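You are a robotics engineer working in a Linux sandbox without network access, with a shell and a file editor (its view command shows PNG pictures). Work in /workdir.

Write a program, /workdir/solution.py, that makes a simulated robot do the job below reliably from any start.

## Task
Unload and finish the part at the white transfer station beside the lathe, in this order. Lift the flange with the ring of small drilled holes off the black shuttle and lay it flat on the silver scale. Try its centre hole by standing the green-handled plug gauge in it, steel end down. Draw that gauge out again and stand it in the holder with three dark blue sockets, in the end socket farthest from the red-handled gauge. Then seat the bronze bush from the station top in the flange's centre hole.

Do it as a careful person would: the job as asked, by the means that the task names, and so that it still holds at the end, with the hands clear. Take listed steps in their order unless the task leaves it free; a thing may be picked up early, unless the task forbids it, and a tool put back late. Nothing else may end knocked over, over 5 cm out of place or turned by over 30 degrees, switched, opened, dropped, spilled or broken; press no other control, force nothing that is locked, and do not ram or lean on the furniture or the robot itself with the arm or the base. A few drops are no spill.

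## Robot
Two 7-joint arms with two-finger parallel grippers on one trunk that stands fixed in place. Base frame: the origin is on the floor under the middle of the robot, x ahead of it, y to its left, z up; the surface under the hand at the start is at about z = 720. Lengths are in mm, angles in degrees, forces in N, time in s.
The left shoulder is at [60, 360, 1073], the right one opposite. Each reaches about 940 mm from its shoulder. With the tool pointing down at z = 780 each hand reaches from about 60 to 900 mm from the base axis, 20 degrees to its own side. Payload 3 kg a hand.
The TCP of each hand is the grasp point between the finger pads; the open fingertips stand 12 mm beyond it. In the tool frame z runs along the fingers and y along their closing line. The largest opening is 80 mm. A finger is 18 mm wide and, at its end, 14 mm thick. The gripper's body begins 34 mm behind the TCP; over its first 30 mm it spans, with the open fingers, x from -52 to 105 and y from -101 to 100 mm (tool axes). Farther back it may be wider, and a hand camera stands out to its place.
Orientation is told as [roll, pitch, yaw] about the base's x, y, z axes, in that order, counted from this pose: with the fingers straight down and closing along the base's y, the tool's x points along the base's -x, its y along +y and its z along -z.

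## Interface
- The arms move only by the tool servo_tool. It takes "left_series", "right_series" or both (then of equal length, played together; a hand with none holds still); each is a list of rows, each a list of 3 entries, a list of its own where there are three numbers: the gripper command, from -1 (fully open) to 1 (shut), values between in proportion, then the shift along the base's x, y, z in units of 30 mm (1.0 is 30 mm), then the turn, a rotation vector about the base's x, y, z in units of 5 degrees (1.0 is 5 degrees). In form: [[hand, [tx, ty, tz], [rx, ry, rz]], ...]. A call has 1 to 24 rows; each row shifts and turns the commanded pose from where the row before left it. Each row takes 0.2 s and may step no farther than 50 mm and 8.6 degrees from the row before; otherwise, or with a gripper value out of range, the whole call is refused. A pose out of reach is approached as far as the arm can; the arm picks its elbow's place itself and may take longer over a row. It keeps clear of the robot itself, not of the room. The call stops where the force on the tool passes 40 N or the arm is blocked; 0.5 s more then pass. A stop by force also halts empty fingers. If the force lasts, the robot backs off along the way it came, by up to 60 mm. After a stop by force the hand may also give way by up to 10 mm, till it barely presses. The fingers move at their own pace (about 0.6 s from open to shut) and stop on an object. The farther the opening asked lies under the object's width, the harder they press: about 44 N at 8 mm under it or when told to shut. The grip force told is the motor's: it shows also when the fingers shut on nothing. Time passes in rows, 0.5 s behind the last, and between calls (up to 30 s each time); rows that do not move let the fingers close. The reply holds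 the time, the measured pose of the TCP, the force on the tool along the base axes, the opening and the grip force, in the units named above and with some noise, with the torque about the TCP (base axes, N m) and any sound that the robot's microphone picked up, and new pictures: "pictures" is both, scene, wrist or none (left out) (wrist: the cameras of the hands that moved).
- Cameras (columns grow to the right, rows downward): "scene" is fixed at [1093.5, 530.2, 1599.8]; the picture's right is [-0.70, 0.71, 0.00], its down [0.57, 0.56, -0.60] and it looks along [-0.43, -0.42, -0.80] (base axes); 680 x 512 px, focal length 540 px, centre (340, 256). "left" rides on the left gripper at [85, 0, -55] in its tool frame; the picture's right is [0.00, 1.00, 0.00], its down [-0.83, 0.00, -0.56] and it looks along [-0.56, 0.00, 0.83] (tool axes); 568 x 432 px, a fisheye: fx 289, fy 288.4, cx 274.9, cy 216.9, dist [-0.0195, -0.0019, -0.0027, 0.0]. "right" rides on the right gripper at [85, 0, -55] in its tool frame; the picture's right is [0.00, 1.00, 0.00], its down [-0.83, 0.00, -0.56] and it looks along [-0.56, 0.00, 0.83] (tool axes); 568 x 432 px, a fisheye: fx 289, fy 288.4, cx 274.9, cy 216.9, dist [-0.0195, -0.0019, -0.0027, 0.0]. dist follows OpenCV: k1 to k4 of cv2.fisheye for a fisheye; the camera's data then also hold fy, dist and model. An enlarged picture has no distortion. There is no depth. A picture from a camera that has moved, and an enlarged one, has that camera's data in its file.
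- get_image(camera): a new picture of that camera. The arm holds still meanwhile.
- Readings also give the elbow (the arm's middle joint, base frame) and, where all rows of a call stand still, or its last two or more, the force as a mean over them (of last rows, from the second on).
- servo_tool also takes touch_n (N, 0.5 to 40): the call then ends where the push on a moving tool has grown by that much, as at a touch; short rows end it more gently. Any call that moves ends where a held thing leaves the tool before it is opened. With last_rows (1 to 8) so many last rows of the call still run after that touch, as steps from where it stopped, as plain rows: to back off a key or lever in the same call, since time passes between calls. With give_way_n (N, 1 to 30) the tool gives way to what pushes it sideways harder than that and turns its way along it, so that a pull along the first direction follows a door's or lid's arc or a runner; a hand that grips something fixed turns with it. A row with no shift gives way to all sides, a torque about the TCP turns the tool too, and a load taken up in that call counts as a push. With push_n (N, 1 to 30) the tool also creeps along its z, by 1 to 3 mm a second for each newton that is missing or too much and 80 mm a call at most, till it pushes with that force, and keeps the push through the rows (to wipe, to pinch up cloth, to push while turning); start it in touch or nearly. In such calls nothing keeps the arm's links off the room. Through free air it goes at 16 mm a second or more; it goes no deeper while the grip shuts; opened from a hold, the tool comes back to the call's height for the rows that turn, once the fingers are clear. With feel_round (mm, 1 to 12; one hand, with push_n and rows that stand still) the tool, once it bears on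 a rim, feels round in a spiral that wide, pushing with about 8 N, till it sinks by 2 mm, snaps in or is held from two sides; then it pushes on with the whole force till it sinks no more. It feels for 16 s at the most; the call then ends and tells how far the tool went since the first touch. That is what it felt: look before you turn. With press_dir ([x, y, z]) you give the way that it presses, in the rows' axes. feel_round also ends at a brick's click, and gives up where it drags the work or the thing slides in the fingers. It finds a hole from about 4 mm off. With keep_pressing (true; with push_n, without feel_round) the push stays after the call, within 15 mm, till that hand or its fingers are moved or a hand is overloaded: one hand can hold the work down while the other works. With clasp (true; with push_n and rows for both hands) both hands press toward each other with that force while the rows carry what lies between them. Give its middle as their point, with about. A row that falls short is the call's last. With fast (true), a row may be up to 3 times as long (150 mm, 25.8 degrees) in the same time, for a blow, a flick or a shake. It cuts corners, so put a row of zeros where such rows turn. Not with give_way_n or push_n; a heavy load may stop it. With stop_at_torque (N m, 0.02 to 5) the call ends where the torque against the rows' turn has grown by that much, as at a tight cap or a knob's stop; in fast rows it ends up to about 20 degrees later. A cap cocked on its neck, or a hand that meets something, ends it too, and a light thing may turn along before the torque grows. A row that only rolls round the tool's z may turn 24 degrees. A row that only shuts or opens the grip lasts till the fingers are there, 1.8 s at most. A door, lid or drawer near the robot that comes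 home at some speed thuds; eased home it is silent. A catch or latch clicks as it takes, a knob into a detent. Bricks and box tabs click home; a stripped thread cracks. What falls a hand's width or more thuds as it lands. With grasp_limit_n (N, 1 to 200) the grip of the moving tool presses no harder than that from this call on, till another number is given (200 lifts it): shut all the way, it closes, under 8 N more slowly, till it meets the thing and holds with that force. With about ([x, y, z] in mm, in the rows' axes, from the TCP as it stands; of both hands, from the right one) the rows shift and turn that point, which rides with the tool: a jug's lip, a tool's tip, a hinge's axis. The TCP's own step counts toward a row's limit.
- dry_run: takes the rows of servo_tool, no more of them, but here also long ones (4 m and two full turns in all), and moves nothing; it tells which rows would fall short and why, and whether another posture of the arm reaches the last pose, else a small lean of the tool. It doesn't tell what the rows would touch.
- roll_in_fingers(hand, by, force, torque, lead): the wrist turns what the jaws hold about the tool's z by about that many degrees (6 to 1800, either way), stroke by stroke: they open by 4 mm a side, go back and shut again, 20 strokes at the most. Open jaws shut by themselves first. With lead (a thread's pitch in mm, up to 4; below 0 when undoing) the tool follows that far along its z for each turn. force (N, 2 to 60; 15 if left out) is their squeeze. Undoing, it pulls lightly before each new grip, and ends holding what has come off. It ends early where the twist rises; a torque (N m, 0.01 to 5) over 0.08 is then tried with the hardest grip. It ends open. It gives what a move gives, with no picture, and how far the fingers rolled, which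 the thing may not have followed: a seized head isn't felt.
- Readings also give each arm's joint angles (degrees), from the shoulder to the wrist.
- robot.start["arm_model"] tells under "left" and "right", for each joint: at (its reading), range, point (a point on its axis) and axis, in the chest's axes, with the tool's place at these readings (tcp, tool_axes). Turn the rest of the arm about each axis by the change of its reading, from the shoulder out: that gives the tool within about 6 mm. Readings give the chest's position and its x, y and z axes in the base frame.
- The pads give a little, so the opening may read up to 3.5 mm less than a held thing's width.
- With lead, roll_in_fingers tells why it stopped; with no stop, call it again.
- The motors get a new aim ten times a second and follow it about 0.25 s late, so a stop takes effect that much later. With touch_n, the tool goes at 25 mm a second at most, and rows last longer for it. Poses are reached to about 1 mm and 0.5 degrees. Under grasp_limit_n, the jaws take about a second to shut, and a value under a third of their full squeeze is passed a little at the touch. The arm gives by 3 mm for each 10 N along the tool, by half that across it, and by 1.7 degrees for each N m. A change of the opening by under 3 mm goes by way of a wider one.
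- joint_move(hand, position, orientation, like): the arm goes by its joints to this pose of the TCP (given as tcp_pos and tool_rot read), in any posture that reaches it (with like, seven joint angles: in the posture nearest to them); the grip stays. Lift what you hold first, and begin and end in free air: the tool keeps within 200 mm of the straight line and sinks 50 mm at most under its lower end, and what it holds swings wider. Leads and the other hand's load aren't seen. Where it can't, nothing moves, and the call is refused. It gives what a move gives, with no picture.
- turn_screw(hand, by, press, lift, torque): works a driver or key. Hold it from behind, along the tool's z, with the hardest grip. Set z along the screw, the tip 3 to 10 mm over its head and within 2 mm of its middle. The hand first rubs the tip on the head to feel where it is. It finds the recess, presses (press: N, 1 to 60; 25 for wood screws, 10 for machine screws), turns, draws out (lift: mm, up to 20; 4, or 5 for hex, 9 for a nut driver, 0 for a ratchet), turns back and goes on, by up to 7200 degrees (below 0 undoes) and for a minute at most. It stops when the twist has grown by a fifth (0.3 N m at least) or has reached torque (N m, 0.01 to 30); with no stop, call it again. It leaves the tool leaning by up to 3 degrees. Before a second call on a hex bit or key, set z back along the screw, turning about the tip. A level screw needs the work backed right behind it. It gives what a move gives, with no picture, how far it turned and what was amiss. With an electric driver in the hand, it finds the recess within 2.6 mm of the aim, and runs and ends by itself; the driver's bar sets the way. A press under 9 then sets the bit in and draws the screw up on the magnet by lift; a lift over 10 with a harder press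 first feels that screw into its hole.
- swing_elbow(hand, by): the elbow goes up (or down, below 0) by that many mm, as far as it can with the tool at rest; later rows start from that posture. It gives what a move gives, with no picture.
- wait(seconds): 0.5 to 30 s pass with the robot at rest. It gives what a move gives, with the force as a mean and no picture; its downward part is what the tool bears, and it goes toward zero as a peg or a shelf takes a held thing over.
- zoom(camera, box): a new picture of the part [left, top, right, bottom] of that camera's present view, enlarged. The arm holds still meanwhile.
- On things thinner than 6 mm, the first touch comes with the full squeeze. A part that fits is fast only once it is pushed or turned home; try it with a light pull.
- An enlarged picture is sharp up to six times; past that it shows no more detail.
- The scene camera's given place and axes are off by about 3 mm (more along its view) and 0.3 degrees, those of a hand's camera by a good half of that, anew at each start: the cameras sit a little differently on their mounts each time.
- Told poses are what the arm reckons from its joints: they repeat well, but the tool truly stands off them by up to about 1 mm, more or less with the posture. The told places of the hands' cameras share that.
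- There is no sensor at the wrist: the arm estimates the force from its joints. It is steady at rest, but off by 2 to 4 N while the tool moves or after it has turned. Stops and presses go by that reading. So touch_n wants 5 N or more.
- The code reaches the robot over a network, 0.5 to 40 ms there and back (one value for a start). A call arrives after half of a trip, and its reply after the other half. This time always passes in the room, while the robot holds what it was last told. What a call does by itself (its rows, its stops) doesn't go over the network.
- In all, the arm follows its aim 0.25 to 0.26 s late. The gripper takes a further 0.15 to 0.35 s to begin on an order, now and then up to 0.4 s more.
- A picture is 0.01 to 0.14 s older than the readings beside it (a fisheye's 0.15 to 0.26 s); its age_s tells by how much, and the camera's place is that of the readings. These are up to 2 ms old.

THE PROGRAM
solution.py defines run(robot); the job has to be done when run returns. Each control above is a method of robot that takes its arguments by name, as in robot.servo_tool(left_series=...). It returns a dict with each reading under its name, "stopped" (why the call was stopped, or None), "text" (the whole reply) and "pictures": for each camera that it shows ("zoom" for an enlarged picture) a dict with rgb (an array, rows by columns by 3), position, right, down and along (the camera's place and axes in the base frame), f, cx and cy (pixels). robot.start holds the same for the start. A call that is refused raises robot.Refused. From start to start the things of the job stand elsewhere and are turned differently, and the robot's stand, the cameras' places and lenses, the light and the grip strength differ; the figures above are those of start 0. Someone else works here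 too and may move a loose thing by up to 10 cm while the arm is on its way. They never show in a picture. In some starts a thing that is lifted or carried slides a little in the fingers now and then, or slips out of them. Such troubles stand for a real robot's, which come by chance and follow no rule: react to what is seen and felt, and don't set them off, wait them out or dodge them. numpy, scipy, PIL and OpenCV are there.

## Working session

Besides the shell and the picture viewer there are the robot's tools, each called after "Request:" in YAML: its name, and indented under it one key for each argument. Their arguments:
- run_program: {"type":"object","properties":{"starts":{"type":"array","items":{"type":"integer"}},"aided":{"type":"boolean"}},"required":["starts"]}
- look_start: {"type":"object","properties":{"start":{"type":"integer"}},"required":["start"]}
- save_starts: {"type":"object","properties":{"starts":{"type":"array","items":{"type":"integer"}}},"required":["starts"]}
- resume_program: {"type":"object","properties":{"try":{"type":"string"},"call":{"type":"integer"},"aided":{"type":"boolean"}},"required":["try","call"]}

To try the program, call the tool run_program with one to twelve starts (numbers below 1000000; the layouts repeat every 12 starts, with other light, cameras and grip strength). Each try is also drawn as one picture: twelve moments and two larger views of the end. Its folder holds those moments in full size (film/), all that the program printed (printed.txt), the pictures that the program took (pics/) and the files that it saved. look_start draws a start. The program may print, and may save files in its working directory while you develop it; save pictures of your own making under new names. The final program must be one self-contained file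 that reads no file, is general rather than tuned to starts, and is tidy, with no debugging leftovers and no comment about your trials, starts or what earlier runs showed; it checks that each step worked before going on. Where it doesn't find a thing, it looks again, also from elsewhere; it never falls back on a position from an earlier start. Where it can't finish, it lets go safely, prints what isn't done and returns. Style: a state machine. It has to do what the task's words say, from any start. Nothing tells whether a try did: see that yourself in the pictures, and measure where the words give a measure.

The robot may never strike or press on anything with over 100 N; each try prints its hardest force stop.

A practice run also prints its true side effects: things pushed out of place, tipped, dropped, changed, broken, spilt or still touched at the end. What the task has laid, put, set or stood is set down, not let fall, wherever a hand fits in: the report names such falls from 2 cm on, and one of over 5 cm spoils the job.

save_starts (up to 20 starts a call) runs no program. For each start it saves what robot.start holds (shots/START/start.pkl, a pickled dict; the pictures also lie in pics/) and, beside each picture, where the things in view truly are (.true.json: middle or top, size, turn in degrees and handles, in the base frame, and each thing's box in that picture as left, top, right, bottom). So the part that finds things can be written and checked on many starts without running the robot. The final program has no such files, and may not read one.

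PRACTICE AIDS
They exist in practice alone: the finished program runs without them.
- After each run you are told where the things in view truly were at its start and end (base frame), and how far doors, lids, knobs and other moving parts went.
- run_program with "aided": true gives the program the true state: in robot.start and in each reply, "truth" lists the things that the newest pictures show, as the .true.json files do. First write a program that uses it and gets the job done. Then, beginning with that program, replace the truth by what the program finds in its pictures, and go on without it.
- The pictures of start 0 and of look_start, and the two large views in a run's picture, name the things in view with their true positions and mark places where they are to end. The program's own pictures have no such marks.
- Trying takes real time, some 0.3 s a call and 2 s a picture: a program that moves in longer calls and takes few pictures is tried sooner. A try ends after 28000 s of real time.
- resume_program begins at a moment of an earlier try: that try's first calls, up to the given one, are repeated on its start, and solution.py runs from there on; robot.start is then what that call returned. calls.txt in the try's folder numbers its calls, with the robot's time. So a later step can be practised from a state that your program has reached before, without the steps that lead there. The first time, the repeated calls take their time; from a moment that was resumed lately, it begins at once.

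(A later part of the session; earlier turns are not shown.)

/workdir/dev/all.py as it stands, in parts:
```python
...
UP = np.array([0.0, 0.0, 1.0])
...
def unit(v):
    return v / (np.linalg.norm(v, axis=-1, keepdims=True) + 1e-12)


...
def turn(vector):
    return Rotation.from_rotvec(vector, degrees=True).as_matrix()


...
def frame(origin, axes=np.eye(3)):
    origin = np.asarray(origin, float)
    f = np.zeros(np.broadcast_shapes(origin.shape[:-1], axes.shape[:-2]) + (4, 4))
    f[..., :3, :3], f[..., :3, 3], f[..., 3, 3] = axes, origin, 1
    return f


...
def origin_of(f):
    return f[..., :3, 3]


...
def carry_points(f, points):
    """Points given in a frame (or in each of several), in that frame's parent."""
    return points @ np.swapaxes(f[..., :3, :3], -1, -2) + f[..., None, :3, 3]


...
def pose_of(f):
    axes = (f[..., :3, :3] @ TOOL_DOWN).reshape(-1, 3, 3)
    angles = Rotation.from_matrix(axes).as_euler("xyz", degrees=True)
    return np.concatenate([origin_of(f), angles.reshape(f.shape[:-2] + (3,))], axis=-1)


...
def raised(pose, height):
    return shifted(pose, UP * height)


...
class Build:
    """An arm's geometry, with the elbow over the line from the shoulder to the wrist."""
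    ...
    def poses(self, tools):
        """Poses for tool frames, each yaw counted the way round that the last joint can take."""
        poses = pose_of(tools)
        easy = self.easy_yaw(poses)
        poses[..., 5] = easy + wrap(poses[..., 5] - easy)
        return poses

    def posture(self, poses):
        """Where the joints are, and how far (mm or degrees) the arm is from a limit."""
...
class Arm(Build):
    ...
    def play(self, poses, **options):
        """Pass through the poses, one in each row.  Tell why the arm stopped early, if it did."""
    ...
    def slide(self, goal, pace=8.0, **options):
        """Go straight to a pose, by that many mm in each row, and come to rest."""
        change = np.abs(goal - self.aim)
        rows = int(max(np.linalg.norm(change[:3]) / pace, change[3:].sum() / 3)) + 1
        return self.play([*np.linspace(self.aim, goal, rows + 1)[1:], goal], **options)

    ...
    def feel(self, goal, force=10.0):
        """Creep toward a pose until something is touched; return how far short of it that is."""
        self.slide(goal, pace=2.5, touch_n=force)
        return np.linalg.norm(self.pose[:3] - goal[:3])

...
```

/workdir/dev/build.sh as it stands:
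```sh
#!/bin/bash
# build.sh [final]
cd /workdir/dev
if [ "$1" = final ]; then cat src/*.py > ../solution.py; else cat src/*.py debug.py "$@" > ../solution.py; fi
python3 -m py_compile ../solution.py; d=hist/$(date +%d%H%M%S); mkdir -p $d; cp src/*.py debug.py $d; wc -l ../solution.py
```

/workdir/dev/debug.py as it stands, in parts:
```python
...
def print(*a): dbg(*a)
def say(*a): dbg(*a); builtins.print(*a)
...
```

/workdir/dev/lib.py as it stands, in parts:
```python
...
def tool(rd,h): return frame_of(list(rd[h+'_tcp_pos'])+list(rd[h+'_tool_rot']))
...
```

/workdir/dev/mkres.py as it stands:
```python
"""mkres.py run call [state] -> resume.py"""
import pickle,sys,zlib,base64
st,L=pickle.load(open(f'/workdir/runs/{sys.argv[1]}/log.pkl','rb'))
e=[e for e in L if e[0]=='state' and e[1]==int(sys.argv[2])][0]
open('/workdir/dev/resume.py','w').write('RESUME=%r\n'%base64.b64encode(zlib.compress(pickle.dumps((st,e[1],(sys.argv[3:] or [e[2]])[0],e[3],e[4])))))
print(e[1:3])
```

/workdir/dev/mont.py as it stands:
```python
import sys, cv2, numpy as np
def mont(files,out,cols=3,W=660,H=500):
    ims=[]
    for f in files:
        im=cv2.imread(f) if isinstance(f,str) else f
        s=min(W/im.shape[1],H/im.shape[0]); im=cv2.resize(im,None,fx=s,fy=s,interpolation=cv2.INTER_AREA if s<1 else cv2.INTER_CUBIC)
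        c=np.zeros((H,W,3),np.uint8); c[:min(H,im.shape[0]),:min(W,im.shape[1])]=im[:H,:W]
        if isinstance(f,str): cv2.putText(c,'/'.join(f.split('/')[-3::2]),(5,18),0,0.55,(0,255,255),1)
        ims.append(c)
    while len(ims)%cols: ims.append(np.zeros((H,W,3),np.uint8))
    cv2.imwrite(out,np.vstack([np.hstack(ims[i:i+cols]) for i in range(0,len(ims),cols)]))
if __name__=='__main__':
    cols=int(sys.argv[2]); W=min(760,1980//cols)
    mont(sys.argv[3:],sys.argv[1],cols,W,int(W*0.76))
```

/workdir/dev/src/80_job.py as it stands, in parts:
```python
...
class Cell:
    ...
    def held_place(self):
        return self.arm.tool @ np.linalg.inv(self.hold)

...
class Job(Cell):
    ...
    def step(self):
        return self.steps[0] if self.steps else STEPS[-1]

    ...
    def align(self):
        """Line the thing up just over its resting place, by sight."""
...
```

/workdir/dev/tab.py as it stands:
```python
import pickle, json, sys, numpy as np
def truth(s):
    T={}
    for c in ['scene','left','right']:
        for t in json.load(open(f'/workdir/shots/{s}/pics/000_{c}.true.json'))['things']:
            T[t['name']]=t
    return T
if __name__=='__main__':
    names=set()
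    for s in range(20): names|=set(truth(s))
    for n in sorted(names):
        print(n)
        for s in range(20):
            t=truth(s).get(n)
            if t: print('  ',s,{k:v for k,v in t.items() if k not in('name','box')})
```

Request:
run_program:
  starts: [1]
  aided: true

```text
start 1: the program ran to its end; ended at 168 s after 105 calls; force stops 0; side effects: bush is still touched; picture: runs/010_start1/film.png
truly, at the start (base frame, mm): drilled flange middle [840.0, 149.0, 798.0], turned -90.0 degrees; parts scale middle [783.0, -131.0, 729.0], turned -16.0 degrees; green plug gauge middle [324.0, 179.0, 777.0], turned 142.0 degrees; drilled flange bore top [840.0, 145.0, 783.0], turned -34.0 degrees; left gauge socket top [360.0, 95.0, 728.0], turned -90.0 degrees; bronze bush middle [437.0, -7.0, 734.0], turned 111.0 degrees; red plug gauge middle [360.0, -23.0, 785.0], turned -90.0 degrees; socket middle [340.0, 318.0, 734.0], turned -90.0 degrees; gauge holder middle [360.0, 37.0, 736.0], turned -90.0 degrees
truly, at the end (base frame, mm): drilled flange middle [783.0, -131.0, 754.0], turned -124.0 degrees; parts scale middle [783.0, -131.0, 729.0], turned -16.0 degrees; green plug gauge middle [324.0, 179.0, 777.0], turned 142.0 degrees; drilled flange bore top [783.0, -131.0, 738.0], turned -69.0 degrees; left gauge socket top [360.0, 95.0, 728.0], turned -90.0 degrees; bronze bush middle [783.0, -131.0, 784.0], turned 165.0 degrees; parts scale tare button middle [813.0, -229.0, 739.0], slid to -0.0 (shut 0.0, open 2.0); shuttle middle [840.0, 150.0, 757.0], slid to 0.0 (shut 0.0, open 340.0); red plug gauge middle [360.0, -23.0, 785.0], turned -90.0 degrees
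truly, parts that move: shuttle slides from 0 (shut) to 340 (open) mm: 0 at the start, 0 to 0 on the way, 0 at the end; parts scale tare button slides from 0 (shut) to 2 (open) mm: -0 at the start, -0 to -0 on the way, -0 at the end; shuttle valve turns from -40 (shut) to 40 (open) degrees: -40 at the start, -40 to -40 on the way, -40 at the end; station air cock turns from 0 (shut) to 90 (open) degrees: 90 at the start, 90 to 90 on the way, 90 at the end
cpu 24 {} []
```

```bash
cd /workdir/dev; cat > cmd.py <<'E'
from lib import *
np.set_printoptions(precision=1)
st,L=pickle.load(open(f'/workdir/runs/{sys.argv[1]}/log.pkl','rb'))
C={h:np.array(st[h+'_tcp_pos']) for h in('left','right')}; M=dict(C)
for e in L:
    if e[0]!='call' or e[2]!='servo_tool': continue
    _,n,k,kw,r=e; h='left' if 'left_series' in kw else 'right'; rows=kw[h+'_series']
    d=30*np.sum([x[1] for x in rows],0); C[h]=C[h]+d; m=np.array(r[h+'_tcp_pos'])
    B=Build(np.array([60,360*(1 if h=='left' else -1),1073.]),1 if h=='left' else -1)
    el=B.posture(B.poses(tool(r,h))).elbow
    if int(sys.argv[2])<=n<=int(sys.argv[3]): print(n,h[0],len(rows),'cmd',d,'moved',m-M[h],'err',m-C[h],'STOP' if r['stopped'] else '','elbow err',np.rint(el-r[h+'_elbow']))
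    M[h]=m
    if r['stopped']: C[h]=m
E
mv cmd.py cmds.py; python3 cmds.py 010_start1 40 110
```

```text
40 l 24 cmd [-143.9  532.6   96.5] moved [-143.8  532.6   96.2] err [ 0.7  0.2 -0.5]  elbow err [ 1. -5. -0.]
41 l 6 cmd [-17.5  64.9  11.7] moved [-17.8  64.5  11.9] err [ 0.4 -0.1 -0.3]  elbow err [ 3. -7.  0.]
42 r 24 cmd [ 208.8  425.  -108.2] moved [ 208.8  425.6 -108.5] err [-0.1  0.4 -0.3]  elbow err [ 1. -3. -0.]
44 r 12 cmd [   4.2  -51.3 -168.6] moved [   4.3  -51.4 -168.3] err [-0.1  0.4 -0. ]  elbow err [ 0. -4.  1.]
47 r 3 cmd [ 1.2 -1.2 -8.4] moved [ 0.9 -1.5 -8.3] err [-0.3  0.1  0.1]  elbow err [ 1. -4.  0.]
48 r 3 cmd [  0.    0.1 -12. ] moved [  0.3  -0.1 -12. ] err [-0.1 -0.1  0.1]  elbow err [ 1. -4.  0.]
49 r 2 cmd [ 0.   0.1 -0.1] moved [ 0.   0.  -0.1] err [-0.1 -0.2  0.1]  elbow err [ 0. -3.  0.]
50 r 13 cmd [  0.1   0.1 -28. ] moved [ -0.2   0.  -27.9] err [-0.4 -0.3  0.2]  elbow err [ 1. -3. -0.]
51 r 2 cmd [0. 0. 0.] moved [0. 0. 0.] err [-0.4 -0.3  0.2]  elbow err [ 1. -3. -0.]
52 r 3 cmd [0. 0. 0.] moved [-0.1  0.2  0.1] err [-0.5 -0.1  0.3]  elbow err [ 0. -3. -0.]
53 r 14 cmd [ 0.  0. 50.] moved [ 0.4 -0.2 49.2] err [-0.1 -0.3 -0.5]  elbow err [ 1. -3. -0.]
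54 r 2 cmd [ 9.1 -6.4 -0. ] moved [ 8.5 -6.2 -0.3] err [-0.6 -0.1 -0.8]  elbow err [ 0. -3. -0.]
57 r 4 cmd [ 15.1 -10.3  -0. ] moved [ 15.5 -10.5   0.1] err [-0.2 -0.3 -0.7]  elbow err [ 1. -4. -0.]
60 r 7 cmd [ -0.   -0.2 -45. ] moved [ -0.1  -0.1 -44.7] err [-0.3 -0.2 -0.4]  elbow err [ 0. -3.  0.]
61 r 2 cmd [0.2 0.1 0.4] moved [ 0.   0.  -0.1] err [-0.6 -0.3 -0.9]  elbow err [ 0. -4.  0.]
62 r 2 cmd [0.2 0.1 0.5] moved [0.9 0.4 0.8] err [ 0.1  0.  -0.6]  elbow err [ 1. -3. -1.]
63 r 2 cmd [-0.5 -0.2 -0.2] moved [ 0.   0.  -0.1] err [ 0.6  0.2 -0.5]  elbow err [ 1. -3. -1.]
64 r 2 cmd [-0.5 -0.2 -0.1] moved [-1.5 -0.4 -0.1] err [-0.4  0.1 -0.6]  elbow err [ 1. -4. -0.]
65 r 7 cmd [  0.   0. -13.] moved [ 0.5 -0.2 -4.8] err [ 0.1 -0.1  7.6] STOP elbow err [ 1. -3. -0.]
66 r 3 cmd [0. 0. 0.] moved [0.  0.1 0. ] err [0.  0.1 0. ]  elbow err [ 1. -3.  1.]
67 r 11 cmd [ 0.  0. 45.] moved [-0.1  0.4 44.8] err [-0.1  0.5 -0.2]  elbow err [ 1. -3. -0.]
69 r 12 cmd [ -2.9  51.1 171.8] moved [ -3.1  51.  171.4] err [-0.3  0.4 -0.6]  elbow err [ 1. -1.  0.]
72 r 21 cmd [-345.7  123.1    0. ] moved [-345.8  123.     0.6] err [-0.3  0.3  0. ]  elbow err [-2.  2.  0.]
74 r 24 cmd [   0.6    2.1 -143.7] moved [   0.8    2.6 -143.9] err [-0.1  0.8 -0.2]  elbow err [-18.  18.   1.]
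75 r 6 cmd [  0.    0.  -35.3] moved [  0.   -0.6 -35.2] err [-0.1  0.2 -0.1]  elbow err [-19.  20.   1.]
78 r 2 cmd [-0.   0.3 -5. ] moved [ 0.1  0.6 -5.2] err [-0.   0.5 -0.3]  elbow err [-19.  21.   2.]
79 r 5 cmd [  0.   0. -25.] moved [  0.2  -0.1 -24.7] err [0.2 0.4 0. ]  elbow err [-20.  21.   2.]
80 r 2 cmd [-0.1 -0.3  0. ] moved [0.  0.  0.1] err [0.3 0.7 0.1]  elbow err [-21.  22.   2.]
81 r 2 cmd [-0.1 -0.3 -0.1] moved [-0.4 -0.6 -0.3] err [ 0.1  0.5 -0.1]  elbow err [-21.  23.   1.]
82 r 8 cmd [  0.   0. -15.] moved [  0.1  -0.2 -15. ] err [ 0.2  0.3 -0.1]  elbow err [-20.  23.   1.]
83 r 2 cmd [0. 0. 0.] moved [0.  0.  0.2] err [0.2 0.3 0.1]  elbow err [-21.  23.   1.]
84 r 2 cmd [0.1 0.3 0. ] moved [0. 0. 0.] err [ 0.1 -0.1  0.1]  elbow err [-21.  23.   1.]
85 r 2 cmd [0.1 0.3 0. ] moved [-0.2  1.3  0. ] err [-0.2  0.9  0.1]  elbow err [-20.  23.   2.]
86 r 2 cmd [ 0.3 -0.7  0. ] moved [ 0.9 -0.6 -0.1] err [ 0.5  1.1 -0. ]  elbow err [-21.  23.   2.]
87 r 2 cmd [-0.5 -0.2  0.1] moved [-0.8 -1.2  0.3] err [0.1 0.1 0.2]  elbow err [-21.  23.   2.]
88 r 3 cmd [0. 0. 0.] moved [0. 0. 0.] err [0.1 0.1 0.2]  elbow err [-21.  23.   2.]
89 r 14 cmd [ 0.  0. 50.] moved [-0.3  0.3 49.5] err [-0.2  0.4 -0.3]  elbow err [-19.  21.   2.]
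90 r 24 cmd [182.  -66.   80.8] moved [182.1 -65.8  81.4] err [-0.1  0.6  0.3]  elbow err [-10.  16.   1.]
91 r 3 cmd [27.4 -9.9  0. ] moved [ 27.9 -10.8  -0.5] err [ 0.4 -0.3 -0.2]  elbow err [-9. 15.  1.]
95 r 12 cmd [135.5 -50.1 -60. ] moved [135.9 -49.5 -60. ] err [ 0.7  0.3 -0.2]  elbow err [-5. 13.  1.]
99 r 4 cmd [  0.6   0.8 -20.5] moved [  0.5   0.4 -20.7] err [ 0.6 -0.1 -0.4]  elbow err [-6. 13.  1.]
100 r 2 cmd [-0.2  0.9  0.3] moved [-0.4  1.7  0.6] err [ 0.5  0.7 -0.1]  elbow err [-5. 13.  1.]
101 r 2 cmd [ 0.1 -0.5 -0.2] moved [ 0.2 -0.3 -0.3] err [ 0.6  0.8 -0.2]  elbow err [-5. 13.  2.]
105 r 2 cmd [-0.6  0.6 -0.3] moved [-0.8  0.4 -0.2] err [ 0.5  0.6 -0.1]  elbow err [-5. 12.  2.]
```

```bash
cd /workdir/dev; python3 mkres.py 010_start1 105; cat > x2.py <<'E'
def tilted(j,off,theta,back,over,push,side=1):
    arm=j.arm; rest=j.rest; depth=j.step.depth
    f=side*unit(arm.tool[:3,1]*[1,1,0]); g=np.cross(UP,f)
    mouth=origin_of(rest)+UP*depth+off[0]*g+off[1]*f
    def at(fw,up,th): return arm.poses(frame(mouth+fw*f+up*UP,turn(th*g)@rest[:3,:3])@j.hold)
    def foot(): d=origin_of(j.held_place())-mouth; return np.array([d@g,d@f,d[2]])
    def F(): d=np.array(j.robot.last[arm.name+'_contact_force']); return np.rint([d@g,d@f,d[2]])
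    out=[]
    arm.slide(at(-back,4,theta))
    arm.feel(at(-back,-6,theta)); out.append(foot())
    z=foot()[2]
    a0=at(-back,z,theta); d0=arm.aim-a0
    arm.play([at(x,z,theta)+d0 for x in [-back,-back,*np.linspace(-back,over,7),over,over]],push_n=push,press_dir=[0,0,-1]); out+= [foot(),F()]
    z=foot()[2]; d0=arm.aim-at(over,z,theta); d0[3:]=0
    arm.play([at(over,z,t)+d0 for t in [*np.linspace(theta,0,8),0,0,0,0]],push_n=push,press_dir=[0,0,-1]); out+=[foot(),F()]
    arm.feel(raised(arm.aim,-30)); out.append(foot())
    arm.slide(raised(arm.aim,8-foot()[2]),pace=4)
    j.align()
    say(off,theta,back,over,push,*out,'hold',pose_of(j.hold)[:5],'moved',(origin_of(j.rest)-origin_of(rest))[:2])
def EXPERIMENT(j):
    for off in [(0,0),(1.5,0),(-1.5,0),(0,1.5),(0,-1.5)]: tilted(j,off,8,3,1.5,6)
E
bash build.sh resume.py x2.py
```

```text
(105, 'lower')
1666 ../solution.py
```

Request:
resume_program:
  try: "010_start1"
  call: 105
  aided: true

```text
start 1: the program ran to its end; ended at 269 s after 97 calls; force stops 0; side effects: bush is still touched; picture: runs/011_start1/film.png
truly, at the start (base frame, mm): drilled flange middle [840.0, 149.0, 798.0], turned -90.0 degrees; parts scale middle [783.0, -131.0, 729.0], turned -16.0 degrees; green plug gauge middle [324.0, 179.0, 777.0], turned 142.0 degrees; drilled flange bore top [840.0, 145.0, 783.0], turned -34.0 degrees; left gauge socket top [360.0, 95.0, 728.0], turned -90.0 degrees; bronze bush middle [437.0, -7.0, 734.0], turned 111.0 degrees; red plug gauge middle [360.0, -23.0, 785.0], turned -90.0 degrees; socket middle [340.0, 318.0, 734.0], turned -90.0 degrees; gauge holder middle [360.0, 37.0, 736.0], turned -90.0 degrees
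truly, at the end (base frame, mm): drilled flange middle [778.0, -135.0, 754.0], turned -124.0 degrees; parts scale middle [783.0, -131.0, 729.0], turned -16.0 degrees; green plug gauge middle [324.0, 179.0, 777.0], turned 142.0 degrees; drilled flange bore top [778.0, -135.0, 738.0], turned -69.0 degrees; left gauge socket top [360.0, 95.0, 728.0], turned -90.0 degrees; bronze bush middle [778.0, -136.0, 783.0], turned 166.0 degrees; parts scale tare button middle [813.0, -229.0, 739.0], slid to -0.0 (shut 0.0, open 2.0); shuttle middle [840.0, 150.0, 757.0], slid to 0.0 (shut 0.0, open 340.0); red plug gauge middle [360.0, -23.0, 785.0], turned -90.0 degrees
truly, parts that move: shuttle slides from 0 (shut) to 340 (open) mm: 0 at the start, 0 to 0 on the way, 0 at the end; parts scale tare button slides from 0 (shut) to 2 (open) mm: -0 at the start, -0 to -0 on the way, -0 at the end; shuttle valve turns from -40 (shut) to 40 (open) degrees: -40 at the start, -40 to -40 on the way, -40 at the end; station air cock turns from 0 (shut) to 90 (open) degrees: 90 at the start, 90 to 90 on the way, 90 at the end
(0, 0) 8 3 1.5 6 [-0.6 -3.3 -1.8] [-1.3 -0.7 -2.6] [-2. -4.  5.] [  0.2   1.6 -17.3] [ 0. -2. -1.] [ -0.    0.9 -17.7] hold [-0.8  0.7 31.   0.  20. ] moved [-0.5 -0.9]
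(1.5, 0) 8 3 1.5 6 [-2.5 -3.8 -1.1] [-2.1  0.2 -0.3] [-2. -4.  6.] [-0.5  1.4 -1.7] [-0.  0.  5.] [-3.4  0.3 -6. ] hold [-0.7  0.6 28.8  3.3  1.1] moved [ 0.7 -2.8]
(-1.5, 0) 8 3 1.5 6 [ 1.2 -3.9  1.9] [-0.1  0.9  1.7] [ 2. -0.  5.] [-0.4  0.9  1.3] [1. 0. 6.] [-0.7  0.9  1.3] hold [-0.7  0.5 28.8  3.3  1.1] moved [-2.2 -0.1]
(0, 1.5) 8 3 1.5 6 [-0.4 -3.  -0.7] [ 0.  -0.1 -1.8] [-2. -1.  5.] [  1.    1.2 -10.8] [-1. -1.  1.] [  0.7   0.2 -15.4] hold [-1.5  0.5 28.8  3.3  1.1] moved [-2.6 -1.2]
(0, -1.5) 8 3 1.5 6 [-0.3 -3.6  0.1] [-0.3 -0.4 -0.6] [0. 0. 5.] [ 0.1 -0.2  0.1] [-1. -1.  5.] [ 0.4 -1.1 -0. ] hold [-1.1  0.5 28.8  3.3  1.1] moved [-0.  -0.2]
cpu 7 {} []
```

```bash
cd /workdir/dev; cat > x2.py <<'E'
def tilted(j,off,theta=12,dip=2.8,over=(1.5,3.0),side=1):
    arm=j.arm; rest=j.rest; depth=j.step.depth
    f=side*unit(arm.tool[:3,1]*[1,1,0]); g=np.cross(UP,f)
    mouth=origin_of(rest)+UP*depth+off[0]*g+off[1]*f
    def at(fw,up,th): return arm.poses(frame(mouth+(15+fw)*f+up*UP,turn(th*g))@frame(-15*f,rest[:3,:3])@j.hold)
    lowedge=15*f@rest[:3,:3]
    def foot(): d=carry_points(j.held_place(),lowedge[None])[0]-mouth-15*f; return np.array([d@g,d@f,d[2]])
    def F(): d=np.array(j.robot.last[arm.name+'_contact_force']); return 'F%s'%np.rint([d@g,d@f,d[2]]).astype(int)
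    out=[]
    arm.slide(at(4,4,theta))
    arm.feel(at(4,-6,theta)); out+=[foot()[2].round(1),F()]
    z=foot()[2]
    arm.slide(at(4,z+2,theta)); arm.slide(at(-3.5,z+2,theta)); arm.slide(at(-3.5,z-dip,theta),pace=2); out+=[foot(),F()]
    arm.slide(at(over[0],z-dip,theta),pace=1.5); out+=[foot(),F()]
    arm.play([at(x,z-dip,t) for x,t in zip(np.linspace(*over,12),np.linspace(theta,0,12))]); out+= [foot(),F()]
    arm.feel(raised(arm.aim,-30)); out.append(foot())
    arm.slide(raised(arm.aim,8-foot()[2]),pace=4)
    j.align(); d=origin_of(j.rest)-origin_of(rest)
    say(off,*out,'hold',pose_of(j.hold)[:5],'moved',np.array([d@g,d@f]))
def EXPERIMENT(j):
    for k,off in enumerate([(0,0),(1.5,0),(-1.5,0),(0,1.5),(0,-1.5),(1,1),(-1,-1),(1,-1)]): tilted(j,off,side=(-1)**k)
E
bash build.sh resume.py x2.py
```

```text
1666 ../solution.py
```

Request:
resume_program:
  try: "010_start1"
  call: 105
  aided: true

```text
start 1: the program ran to its end; ended at 341 s after 173 calls; force stops 0; side effects: bush is still touched; picture: runs/012_start1/film.png
truly, at the start (base frame, mm): drilled flange middle [840.0, 149.0, 798.0], turned -90.0 degrees; parts scale middle [783.0, -131.0, 729.0], turned -16.0 degrees; green plug gauge middle [324.0, 179.0, 777.0], turned 142.0 degrees; drilled flange bore top [840.0, 145.0, 783.0], turned -34.0 degrees; left gauge socket top [360.0, 95.0, 728.0], turned -90.0 degrees; bronze bush middle [437.0, -7.0, 734.0], turned 111.0 degrees; red plug gauge middle [360.0, -23.0, 785.0], turned -90.0 degrees; socket middle [340.0, 318.0, 734.0], turned -90.0 degrees; gauge holder middle [360.0, 37.0, 736.0], turned -90.0 degrees
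truly, at the end (base frame, mm): drilled flange middle [791.0, -128.0, 754.0], turned -126.0 degrees; parts scale middle [783.0, -131.0, 729.0], turned -16.0 degrees; green plug gauge middle [324.0, 179.0, 777.0], turned 142.0 degrees; drilled flange bore top [791.0, -128.0, 738.0], turned -71.0 degrees; left gauge socket top [360.0, 95.0, 728.0], turned -90.0 degrees; bronze bush middle [790.0, -128.0, 784.0], turned 167.0 degrees; parts scale tare button middle [813.0, -229.0, 739.0], slid to -0.0 (shut 0.0, open 2.0); shuttle middle [840.0, 150.0, 757.0], slid to 0.0 (shut 0.0, open 340.0); red plug gauge middle [360.0, -23.0, 785.0], turned -90.0 degrees
truly, parts that move: parts scale tare button slides from 0 (shut) to 2 (open) mm: -0 at the start, -0 to -0 on the way, -0 at the end; shuttle slides from 0 (shut) to 340 (open) mm: 0 at the start, 0 to 0 on the way, 0 at the end
(0, 0) -1.1 F[1 1 2] [-0.2 -4.  -3.6] F[2 1 2] [-0.1  0.4 -3.6] F[ 1 -1  0] [ 0.4  2.5 -4.5] F[2 1 0] [  0.4   2.6 -17.8] hold [-0.7  0.7 31.   0.  20. ] moved [-0.   2.1]
(1.5, 0) 0.7 F[-1  0  2] [-1.  -6.1 -1.7] F[-1  0  3] [-1.6 -2.5 -3. ] F[-2 -2  4] [-1.3  0.6  0.2] F[-2  1  7] [-1.2  2.4 -4. ] hold [  0.2   0.9  26.9 -12.8  22. ] moved [ 0.6 -0.9]
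(-1.5, 0) 7.9 F[ 0  1 -2] [-12.9 -17.1  15.8] F[ 0  0 -2] [ -7.8 -11.3  13.1] F[ 1  2 -2] [ -8.2 -11.6  14.5] F[-1  0 -2] [ -9.6 -12.3   7.3] hold [  0.    0.7  26.9 -12.8  22. ] moved [-0.2  0.2]
(0, 1.5) 0.2 F[-1  0  0] [ 0.1 -3.6 -2.7] F[-2  1 -1] [-0.4  1.4 -2.4] F[-1 -4 -1] [-0.   3.8 -2.5] F[-2  0 -1] [-0.3  3.6 -5.7] hold [  0.1   0.7  26.9 -12.8  22. ] moved [-0.5  4.5]
(0, -1.5) 9.3 F[-2  1 -2] [-6.9 -9.4 11.9] F[-2  0  0] [-7.  -9.4 11.5] F[0 1 0] [-7.1 -9.3 11.3] F[ 0 -1 -1] [ -9.  -10.1   9.7] hold [ -0.    0.9  26.9 -12.8  22. ] moved [ 0.  -0.8]
(1, 1) -1.2 F[0 0 1] [-0.2 -3.1 -4.1] F[ 0 -2  1] [ 0.3  1.8 -4.4] F[ 1 -4  0] [ 0.1  3.1 -4.8] F[ 1 -2  0] [-0.   3.4 -7.2] hold [ -0.1   0.7  26.9 -12.8  22. ] moved [0.6 4.3]
(-1, -1) 5.1 F[ 1  0 -2] [-12.9  -5.9   6.8] F[ 2  0 -2] [-13.3  -6.2   6.8] F[ 2  0 -1] [-13.5  -6.6   7. ] F[2 0 0] [-16.5  -8.4   5.2] hold [  0.1   0.9  26.9 -12.8  22. ] moved [0.1 0. ]
(1, -1) -0.9 F[0 0 2] [-0.  -3.6 -4.2] F[ 1  1 -1] [-0.6  1.  -4.1] F[ 0 -3  0] [ 0.   3.  -4.2] F[2 0 0] [-0.   3.  -7.1] hold [  0.1   0.7  26.9 -12.8  22. ] moved [0.7 1.7]
cpu 9 {} []
```

```bash
cd /workdir/dev; cat > calls.py <<'E'
from lib import *
np.set_printoptions(precision=1)
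st,L=pickle.load(open(f'/workdir/runs/{sys.argv[1]}/log.pkl','rb'))
for e in L:
    if e[0]!='call' or e[2]!='servo_tool' or not int(sys.argv[2])<=e[1]<=int(sys.argv[3]): continue
    _,n,k,kw,r=e; h='left' if 'left_series' in kw else 'right'; rows=kw[h+'_series']
    print(n,len(rows),30*np.sum([x[1] for x in rows],0),np.array(r[h+'_tcp_pos']+r[h+'_tool_rot']),'F',np.rint(r[h+'_contact_force']),'w',r[h+'_width'],r[h+'_gripper_force'],np.rint(r[h+'_joint angles']).astype(int),'STOP' if r['stopped'] else '')
E
python3 calls.py 012_start1 106 136
```

```text
106 7 [-10.4  -2.6   1.3] [ 773.1 -133.1  802.   -12.1   19.5   99.8] F [-1.  1. -4.] w 35.1 25.1 [ 18  53   4  81 -36  43 -56] 
107 6 [  0.   0. -10.] [ 773.4 -132.8  797.2  -12.5   19.9   99.7] F [-1. -1.  2.] w 35.1 25.1 [ 18  54   3  80 -36  43 -55] STOP
108 2 [-0.4 -0.4  2. ] [ 773.6 -133.1  798.8  -12.8   19.5   99.6] F [-0. -2.  1.] w 35.1 24.5 [ 18  53   3  81 -36  42 -55] 
109 2 [7.3 1.8 0. ] [ 779.9 -131.   798.9  -12.8   19.6   99.6] F [-1. -2.  1.] w 35.1 24.8 [ 18  54   3  78 -36  43 -56] 
110 4 [ 0.   0.  -4.8] [ 780.7 -131.1  794.7  -12.8   19.5   99.6] F [-1. -2.  2.] w 35.1 24.5 [ 18  55   3  78 -36  43 -56] 
111 5 [-4.8 -1.2  0. ] [ 776.3 -132.3  794.8  -13.    19.5   99.6] F [ 1. -1. -0.] w 35.1 24.5 [ 18  54   3  80 -36  42 -55] 
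112 12 [ 5.1  1.3 -2.3] [ 781.1 -131.6  791.5    0.    20.   104.1] F [-1. -2. -0.] w 35.1 24.8 [ 17  62   7  63 -30  61 -67] 
113 14 [  0.   0. -30.] [ 781.  -131.7  778.2    0.    19.9  104. ] F [-1. -1.  0.] w 35.1 25.6 [ 18  63   7  63 -30  60 -67] STOP
114 8 [ 0.   0.  25.8] [ 781.  -131.8  803.8    0.    19.9  104. ] F [-0. -0. -1.] w 35.1 25.0 [ 17  60   7  64 -30  62 -68] 
118 2 [ 0.7  0.8 -4.6] [ 782.  -130.9  799.6    0.    19.9  104.1] F [ 1.  0. -0.] w 35.1 24.3 [ 17  61   7  63 -30  62 -68] 
122 2 [-0.4 -0.1 -0.2] [ 782.  -130.9  799.6    0.    19.9  104. ] F [0. 0. 0.] w 35.1 24.8 [ 17  61   7  63 -30  62 -68] 
123 2 [-0.6 -0.1 -0.3] [ 780.5 -131.2  799.4    0.    19.9  104. ] F [0. 0. 0.] w 35.1 25.6 [ 17  61   7  64 -30  61 -67] 
124 2 [ 0.6  0.1 -0.2] [ 781.2 -130.4  798.9    0.    19.9  104.1] F [ 1. -1. -0.] w 35.1 25.2 [ 17  61   7  64 -30  62 -67] 
125 2 [ 0.  -0.5  0.2] [ 781.5 -131.7  799.2    0.    20.4  104.4] F [ 2. -0. -2.] w 35.1 24.9 [ 18  61   7  64 -30  62 -68] 
126 2 [-0.2  0.5  0. ] [ 781.1 -130.4  798.9    0.1   20.4  104.4] F [ 2. -0. -1.] w 35.1 25.2 [ 18  61   7  63 -30  62 -68] 
127 7 [10.1  4.1  1.6] [ 787.5 -128.6  801.6   10.    19.7  107.2] F [ 2. -0. -1.] w 35.1 24.3 [ 23  80  -4  27 -15  85 -80] 
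128 6 [  0.   0. -10.] [ 787.8 -128.8  797.     9.7   19.7  107.1] F [ 0. -2.  2.] w 35.1 25.3 [ 25  79  -8  30 -11  83 -81] STOP
129 3 [3.5 1.9 2.5] [ 787.1 -129.7  796.9    9.7   19.7  107.1] F [-0. -1.  1.] w 35.1 25.0 [ 25  77  -8  33 -11  82 -80] 
130 2 [-7.3 -1.9  0. ] [ 779.6 -131.1  796.5    9.9   19.5  107.1] F [ 1. -0. -1.] w 35.1 25.2 [ 28  72 -13  44  -6  77 -81] 
131 4 [ 0.   0.  -4.8] [ 780.2 -130.9  794.6    9.8   19.5  107.1] F [ 0. -1.  3.] w 35.1 24.8 [ 28  72 -13  43  -6  77 -81] 
132 5 [4.8 1.2 0. ] [ 784.  -130.6  793.4   10.    19.5  107.2] F [-1. -2.  4.] w 35.1 24.6 [ 27  76 -13  37  -6  80 -81] 
133 12 [-5.1 -1.3 -2.6] [ 780.3 -131.   793.6   -2.9   19.9  102.8] F [ 2. -2.  7.] w 35.1 25.4 [ 32  60 -15  69  -9  53 -74] 
134 14 [  0.   0. -30.] [ 782.  -130.5  789.4   -3.1   19.9  102.7] F [-0.  0.  2.] w 34.8 24.4 [ 31  61 -15  68  -9  53 -74] STOP
135 4 [ 0.  0. 12.] [ 782.1 -130.7  800.9   -3.2   19.9  102.6] F [ 1.  2. -2.] w 34.8 24.2 [ 31  60 -15  68  -9  54 -74] 
```

```bash
cd /workdir/dev; cat > x2.py <<'E'
def tilted(j,off,theta=12,dip=2.3,over=(2.0,3.5),back=4.5,touch=True):
    arm=j.arm; rest=j.rest; depth=j.step.depth
    def at(fw,up,th): return arm.poses(frame(mouth+(15+fw)*f+up*UP,turn(th*g))@frame(-15*f,rest[:3,:3])@j.hold)
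    sl=[]
    for side in (1,-1,0):
        f=(side or (1 if sl[0]>sl[1] else -1))*unit(arm.tool[:3,1]*[1,1,0]); g=np.cross(UP,f)
        mouth=origin_of(rest)+UP*depth+off[0]*g+off[1]*f
        sl.append(arm.posture(at(0,0,theta)).slack)
    lowedge=15*f@rest[:3,:3]
    def foot(): d=carry_points(j.held_place(),lowedge[None])[0]-mouth-15*f; return np.array([d@g,d@f,d[2]])
    def F(): d=np.array(j.robot.last[arm.name+'_contact_force']); return 'F%s'%np.rint([d@g,d@f,d[2]]).astype(int)
    out=[]
    arm.slide(at(4,4,theta))
    arm.feel(at(4,-6,theta),8); out+=[foot()[2].round(1),F()]
    z=foot()[2]
    arm.slide(at(4,z+2,theta)); arm.slide(at(-back,z+2,theta)); arm.slide(at(-back,z-dip,theta),pace=2); out+=[foot(),F()]
    arm.slide(at(over[0],z-dip,theta),pace=1.5); out+=[foot(),F()]
    arm.play([at(x,z-dip,t) for x,t in zip(np.linspace(*over,12),np.linspace(theta,0,12))]); out+= [foot(),F()]
    arm.feel(raised(arm.aim,-30)); out.append(foot())
    arm.slide(raised(arm.aim,8-foot()[2]),pace=4)
    j.align(); d=origin_of(j.rest)-origin_of(rest)
    say(off,*out,'hold',pose_of(j.hold)[:5],'moved',np.array([d@g,d@f]))
def EXPERIMENT(j):
    for k,off in enumerate([(0,0),(1.5,0),(-1.5,0),(0,1.5),(0,-1.5),(1,1),(-1,-1),(2.5,0),(-2.5,0)]): tilted(j,off)
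E
bash build.sh resume.py x2.py
```

```text
1669 ../solution.py
```

Request:
resume_program:
  try: "010_start1"
  call: 105
  aided: true

```text
start 1: the program ran to its end; ended at 378 s after 201 calls; force stops 0; side effects: bush is still touched; picture: runs/013_start1/film.png
truly, at the start (base frame, mm): drilled flange middle [840.0, 149.0, 798.0], turned -90.0 degrees; parts scale middle [783.0, -131.0, 729.0], turned -16.0 degrees; green plug gauge middle [324.0, 179.0, 777.0], turned 142.0 degrees; drilled flange bore top [840.0, 145.0, 783.0], turned -34.0 degrees; left gauge socket top [360.0, 95.0, 728.0], turned -90.0 degrees; bronze bush middle [437.0, -7.0, 734.0], turned 111.0 degrees; red plug gauge middle [360.0, -23.0, 785.0], turned -90.0 degrees; socket middle [340.0, 318.0, 734.0], turned -90.0 degrees; gauge holder middle [360.0, 37.0, 736.0], turned -90.0 degrees
truly, at the end (base frame, mm): drilled flange middle [767.0, -136.0, 754.0], turned -126.0 degrees; parts scale middle [783.0, -131.0, 729.0], turned -16.0 degrees; green plug gauge middle [324.0, 179.0, 777.0], turned 142.0 degrees; drilled flange bore top [767.0, -136.0, 738.0], turned -71.0 degrees; left gauge socket top [360.0, 95.0, 728.0], turned -90.0 degrees; bronze bush middle [766.0, -135.0, 781.0], turned 166.0 degrees; parts scale tare button middle [813.0, -229.0, 739.0], slid to -0.0 (shut 0.0, open 2.0); shuttle middle [840.0, 150.0, 757.0], slid to 0.0 (shut 0.0, open 340.0); red plug gauge middle [360.0, -23.0, 785.0], turned -90.0 degrees; gauge holder middle [360.0, 37.0, 736.0], turned -90.0 degrees
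truly, parts that move: parts scale tare button slides from 0 (shut) to 2 (open) mm: -0 at the start, -0 to -0 on the way, -0 at the end; shuttle slides from 0 (shut) to 340 (open) mm: 0 at the start, 0 to 0 on the way, 0 at the end
(0, 0) -0.9 F[1 0 2] [ 0.4 -4.4 -3.2] F[1 2 2] [ 0.1  1.7 -3.1] F[ 3 -2  1] [ 0.2  3.9 -3.7] F[ 1  0 -1] [  0.3   4.  -17.6] hold [-0.3  0.8 31.   0.  20. ] moved [0.2 3. ]
(1.5, 0) 0.6 F[1 2 1] [ 0.6 -4.4 -1.9] F[0 1 1] [ 0.4  1.2 -1. ] F[-1 -4  2] [ 0.8  4.2 -1.6] F[-1  0  2] [  0.6   3.6 -15.9] hold [-0.8  0.5 31.   0.  20. ] moved [1.  3.5]
(-1.5, 0) -0.0 F[0 0 1] [ 0.  -4.8 -2.1] F[0 0 0] [ 0.5  1.5 -2. ] F[-1 -4  0] [ 0.5  3.4 -2.4] F[ 0 -1  0] [  0.9   3.2 -16.2] hold [-0.4  0.8 30.2 -1.1 19.1] moved [-0.7  2.7]
(0, 1.5) 0.8 F[-1  3  0] [-0.  -3.7 -1.3] F[0 1 0] [-0.3  2.2 -1.2] F[-1 -2  0] [ 0.   4.8 -1.7] F[0 1 1] [  0.2   4.5 -14.9] hold [-0.3  0.6 30.2 -1.1 19.1] moved [-0.3  5.6]
(0, -1.5) 0.0 F[1 1 0] [-0.3 -4.2 -2. ] F[0 1 2] [ 0.3  1.5 -1.7] F[ 3 -2 -1] [-0.2  4.  -1.8] F[2 1 1] [ -0.3   4.1 -15.2] hold [-0.2  1.  29.8 -2.4 18.8] moved [-0.4  3.7]
(1, 1) 2.9 F[-1  0 -2] [-0.2 -4.2  1.1] F[ 0 -1  0] [-0.1  1.5  1.9] F[-1 -2 -1] [-0.7  3.7  1.1] F[ 0  0 -2] [-0.9  3.8 -0.1] hold [-0.4  0.8 29.8 -2.4 18.8] moved [-0.5 -1. ]
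(-1, -1) 1.4 F[ 1  1 -1] [-0.6 -5.  -0.6] F[ 0  1 -1] [0.6 0.5 0.5] F[ 1  1 -3] [-0.4  3.8 -0.6] F[ 2  1 -2] [  0.3   3.5 -13.6] hold [-1.   0.7 29.9 -3.2 17.4] moved [-1.1  2.3]
(2.5, 0) 2.9 F[1 0 2] [ 0.5 -4.4  1.1] F[0 1 2] [1.  1.7 1.8] F[ 0 -2 -2] [0.4 4.5 0.6] F[ 0 -2 -1] [ 0.2  3.3 -0.1] hold [-0.5  0.9 29.6 -4.4 15.4] moved [0.1 0. ]
(-2.5, 0) 0.4 F[ 0 -1  1] [-0.5 -5.4 -1.9] F[0 0 3] [-0.6  0.7 -1.9] F[ 0 -3  0] [-0.2  2.9 -2.1] F[ 1 -1 -1] [  0.8   2.9 -13.2] hold [-0.1  0.8 28.9 -4.9 16.2] moved [-1.7  1.7]
cpu 12 {} []
```

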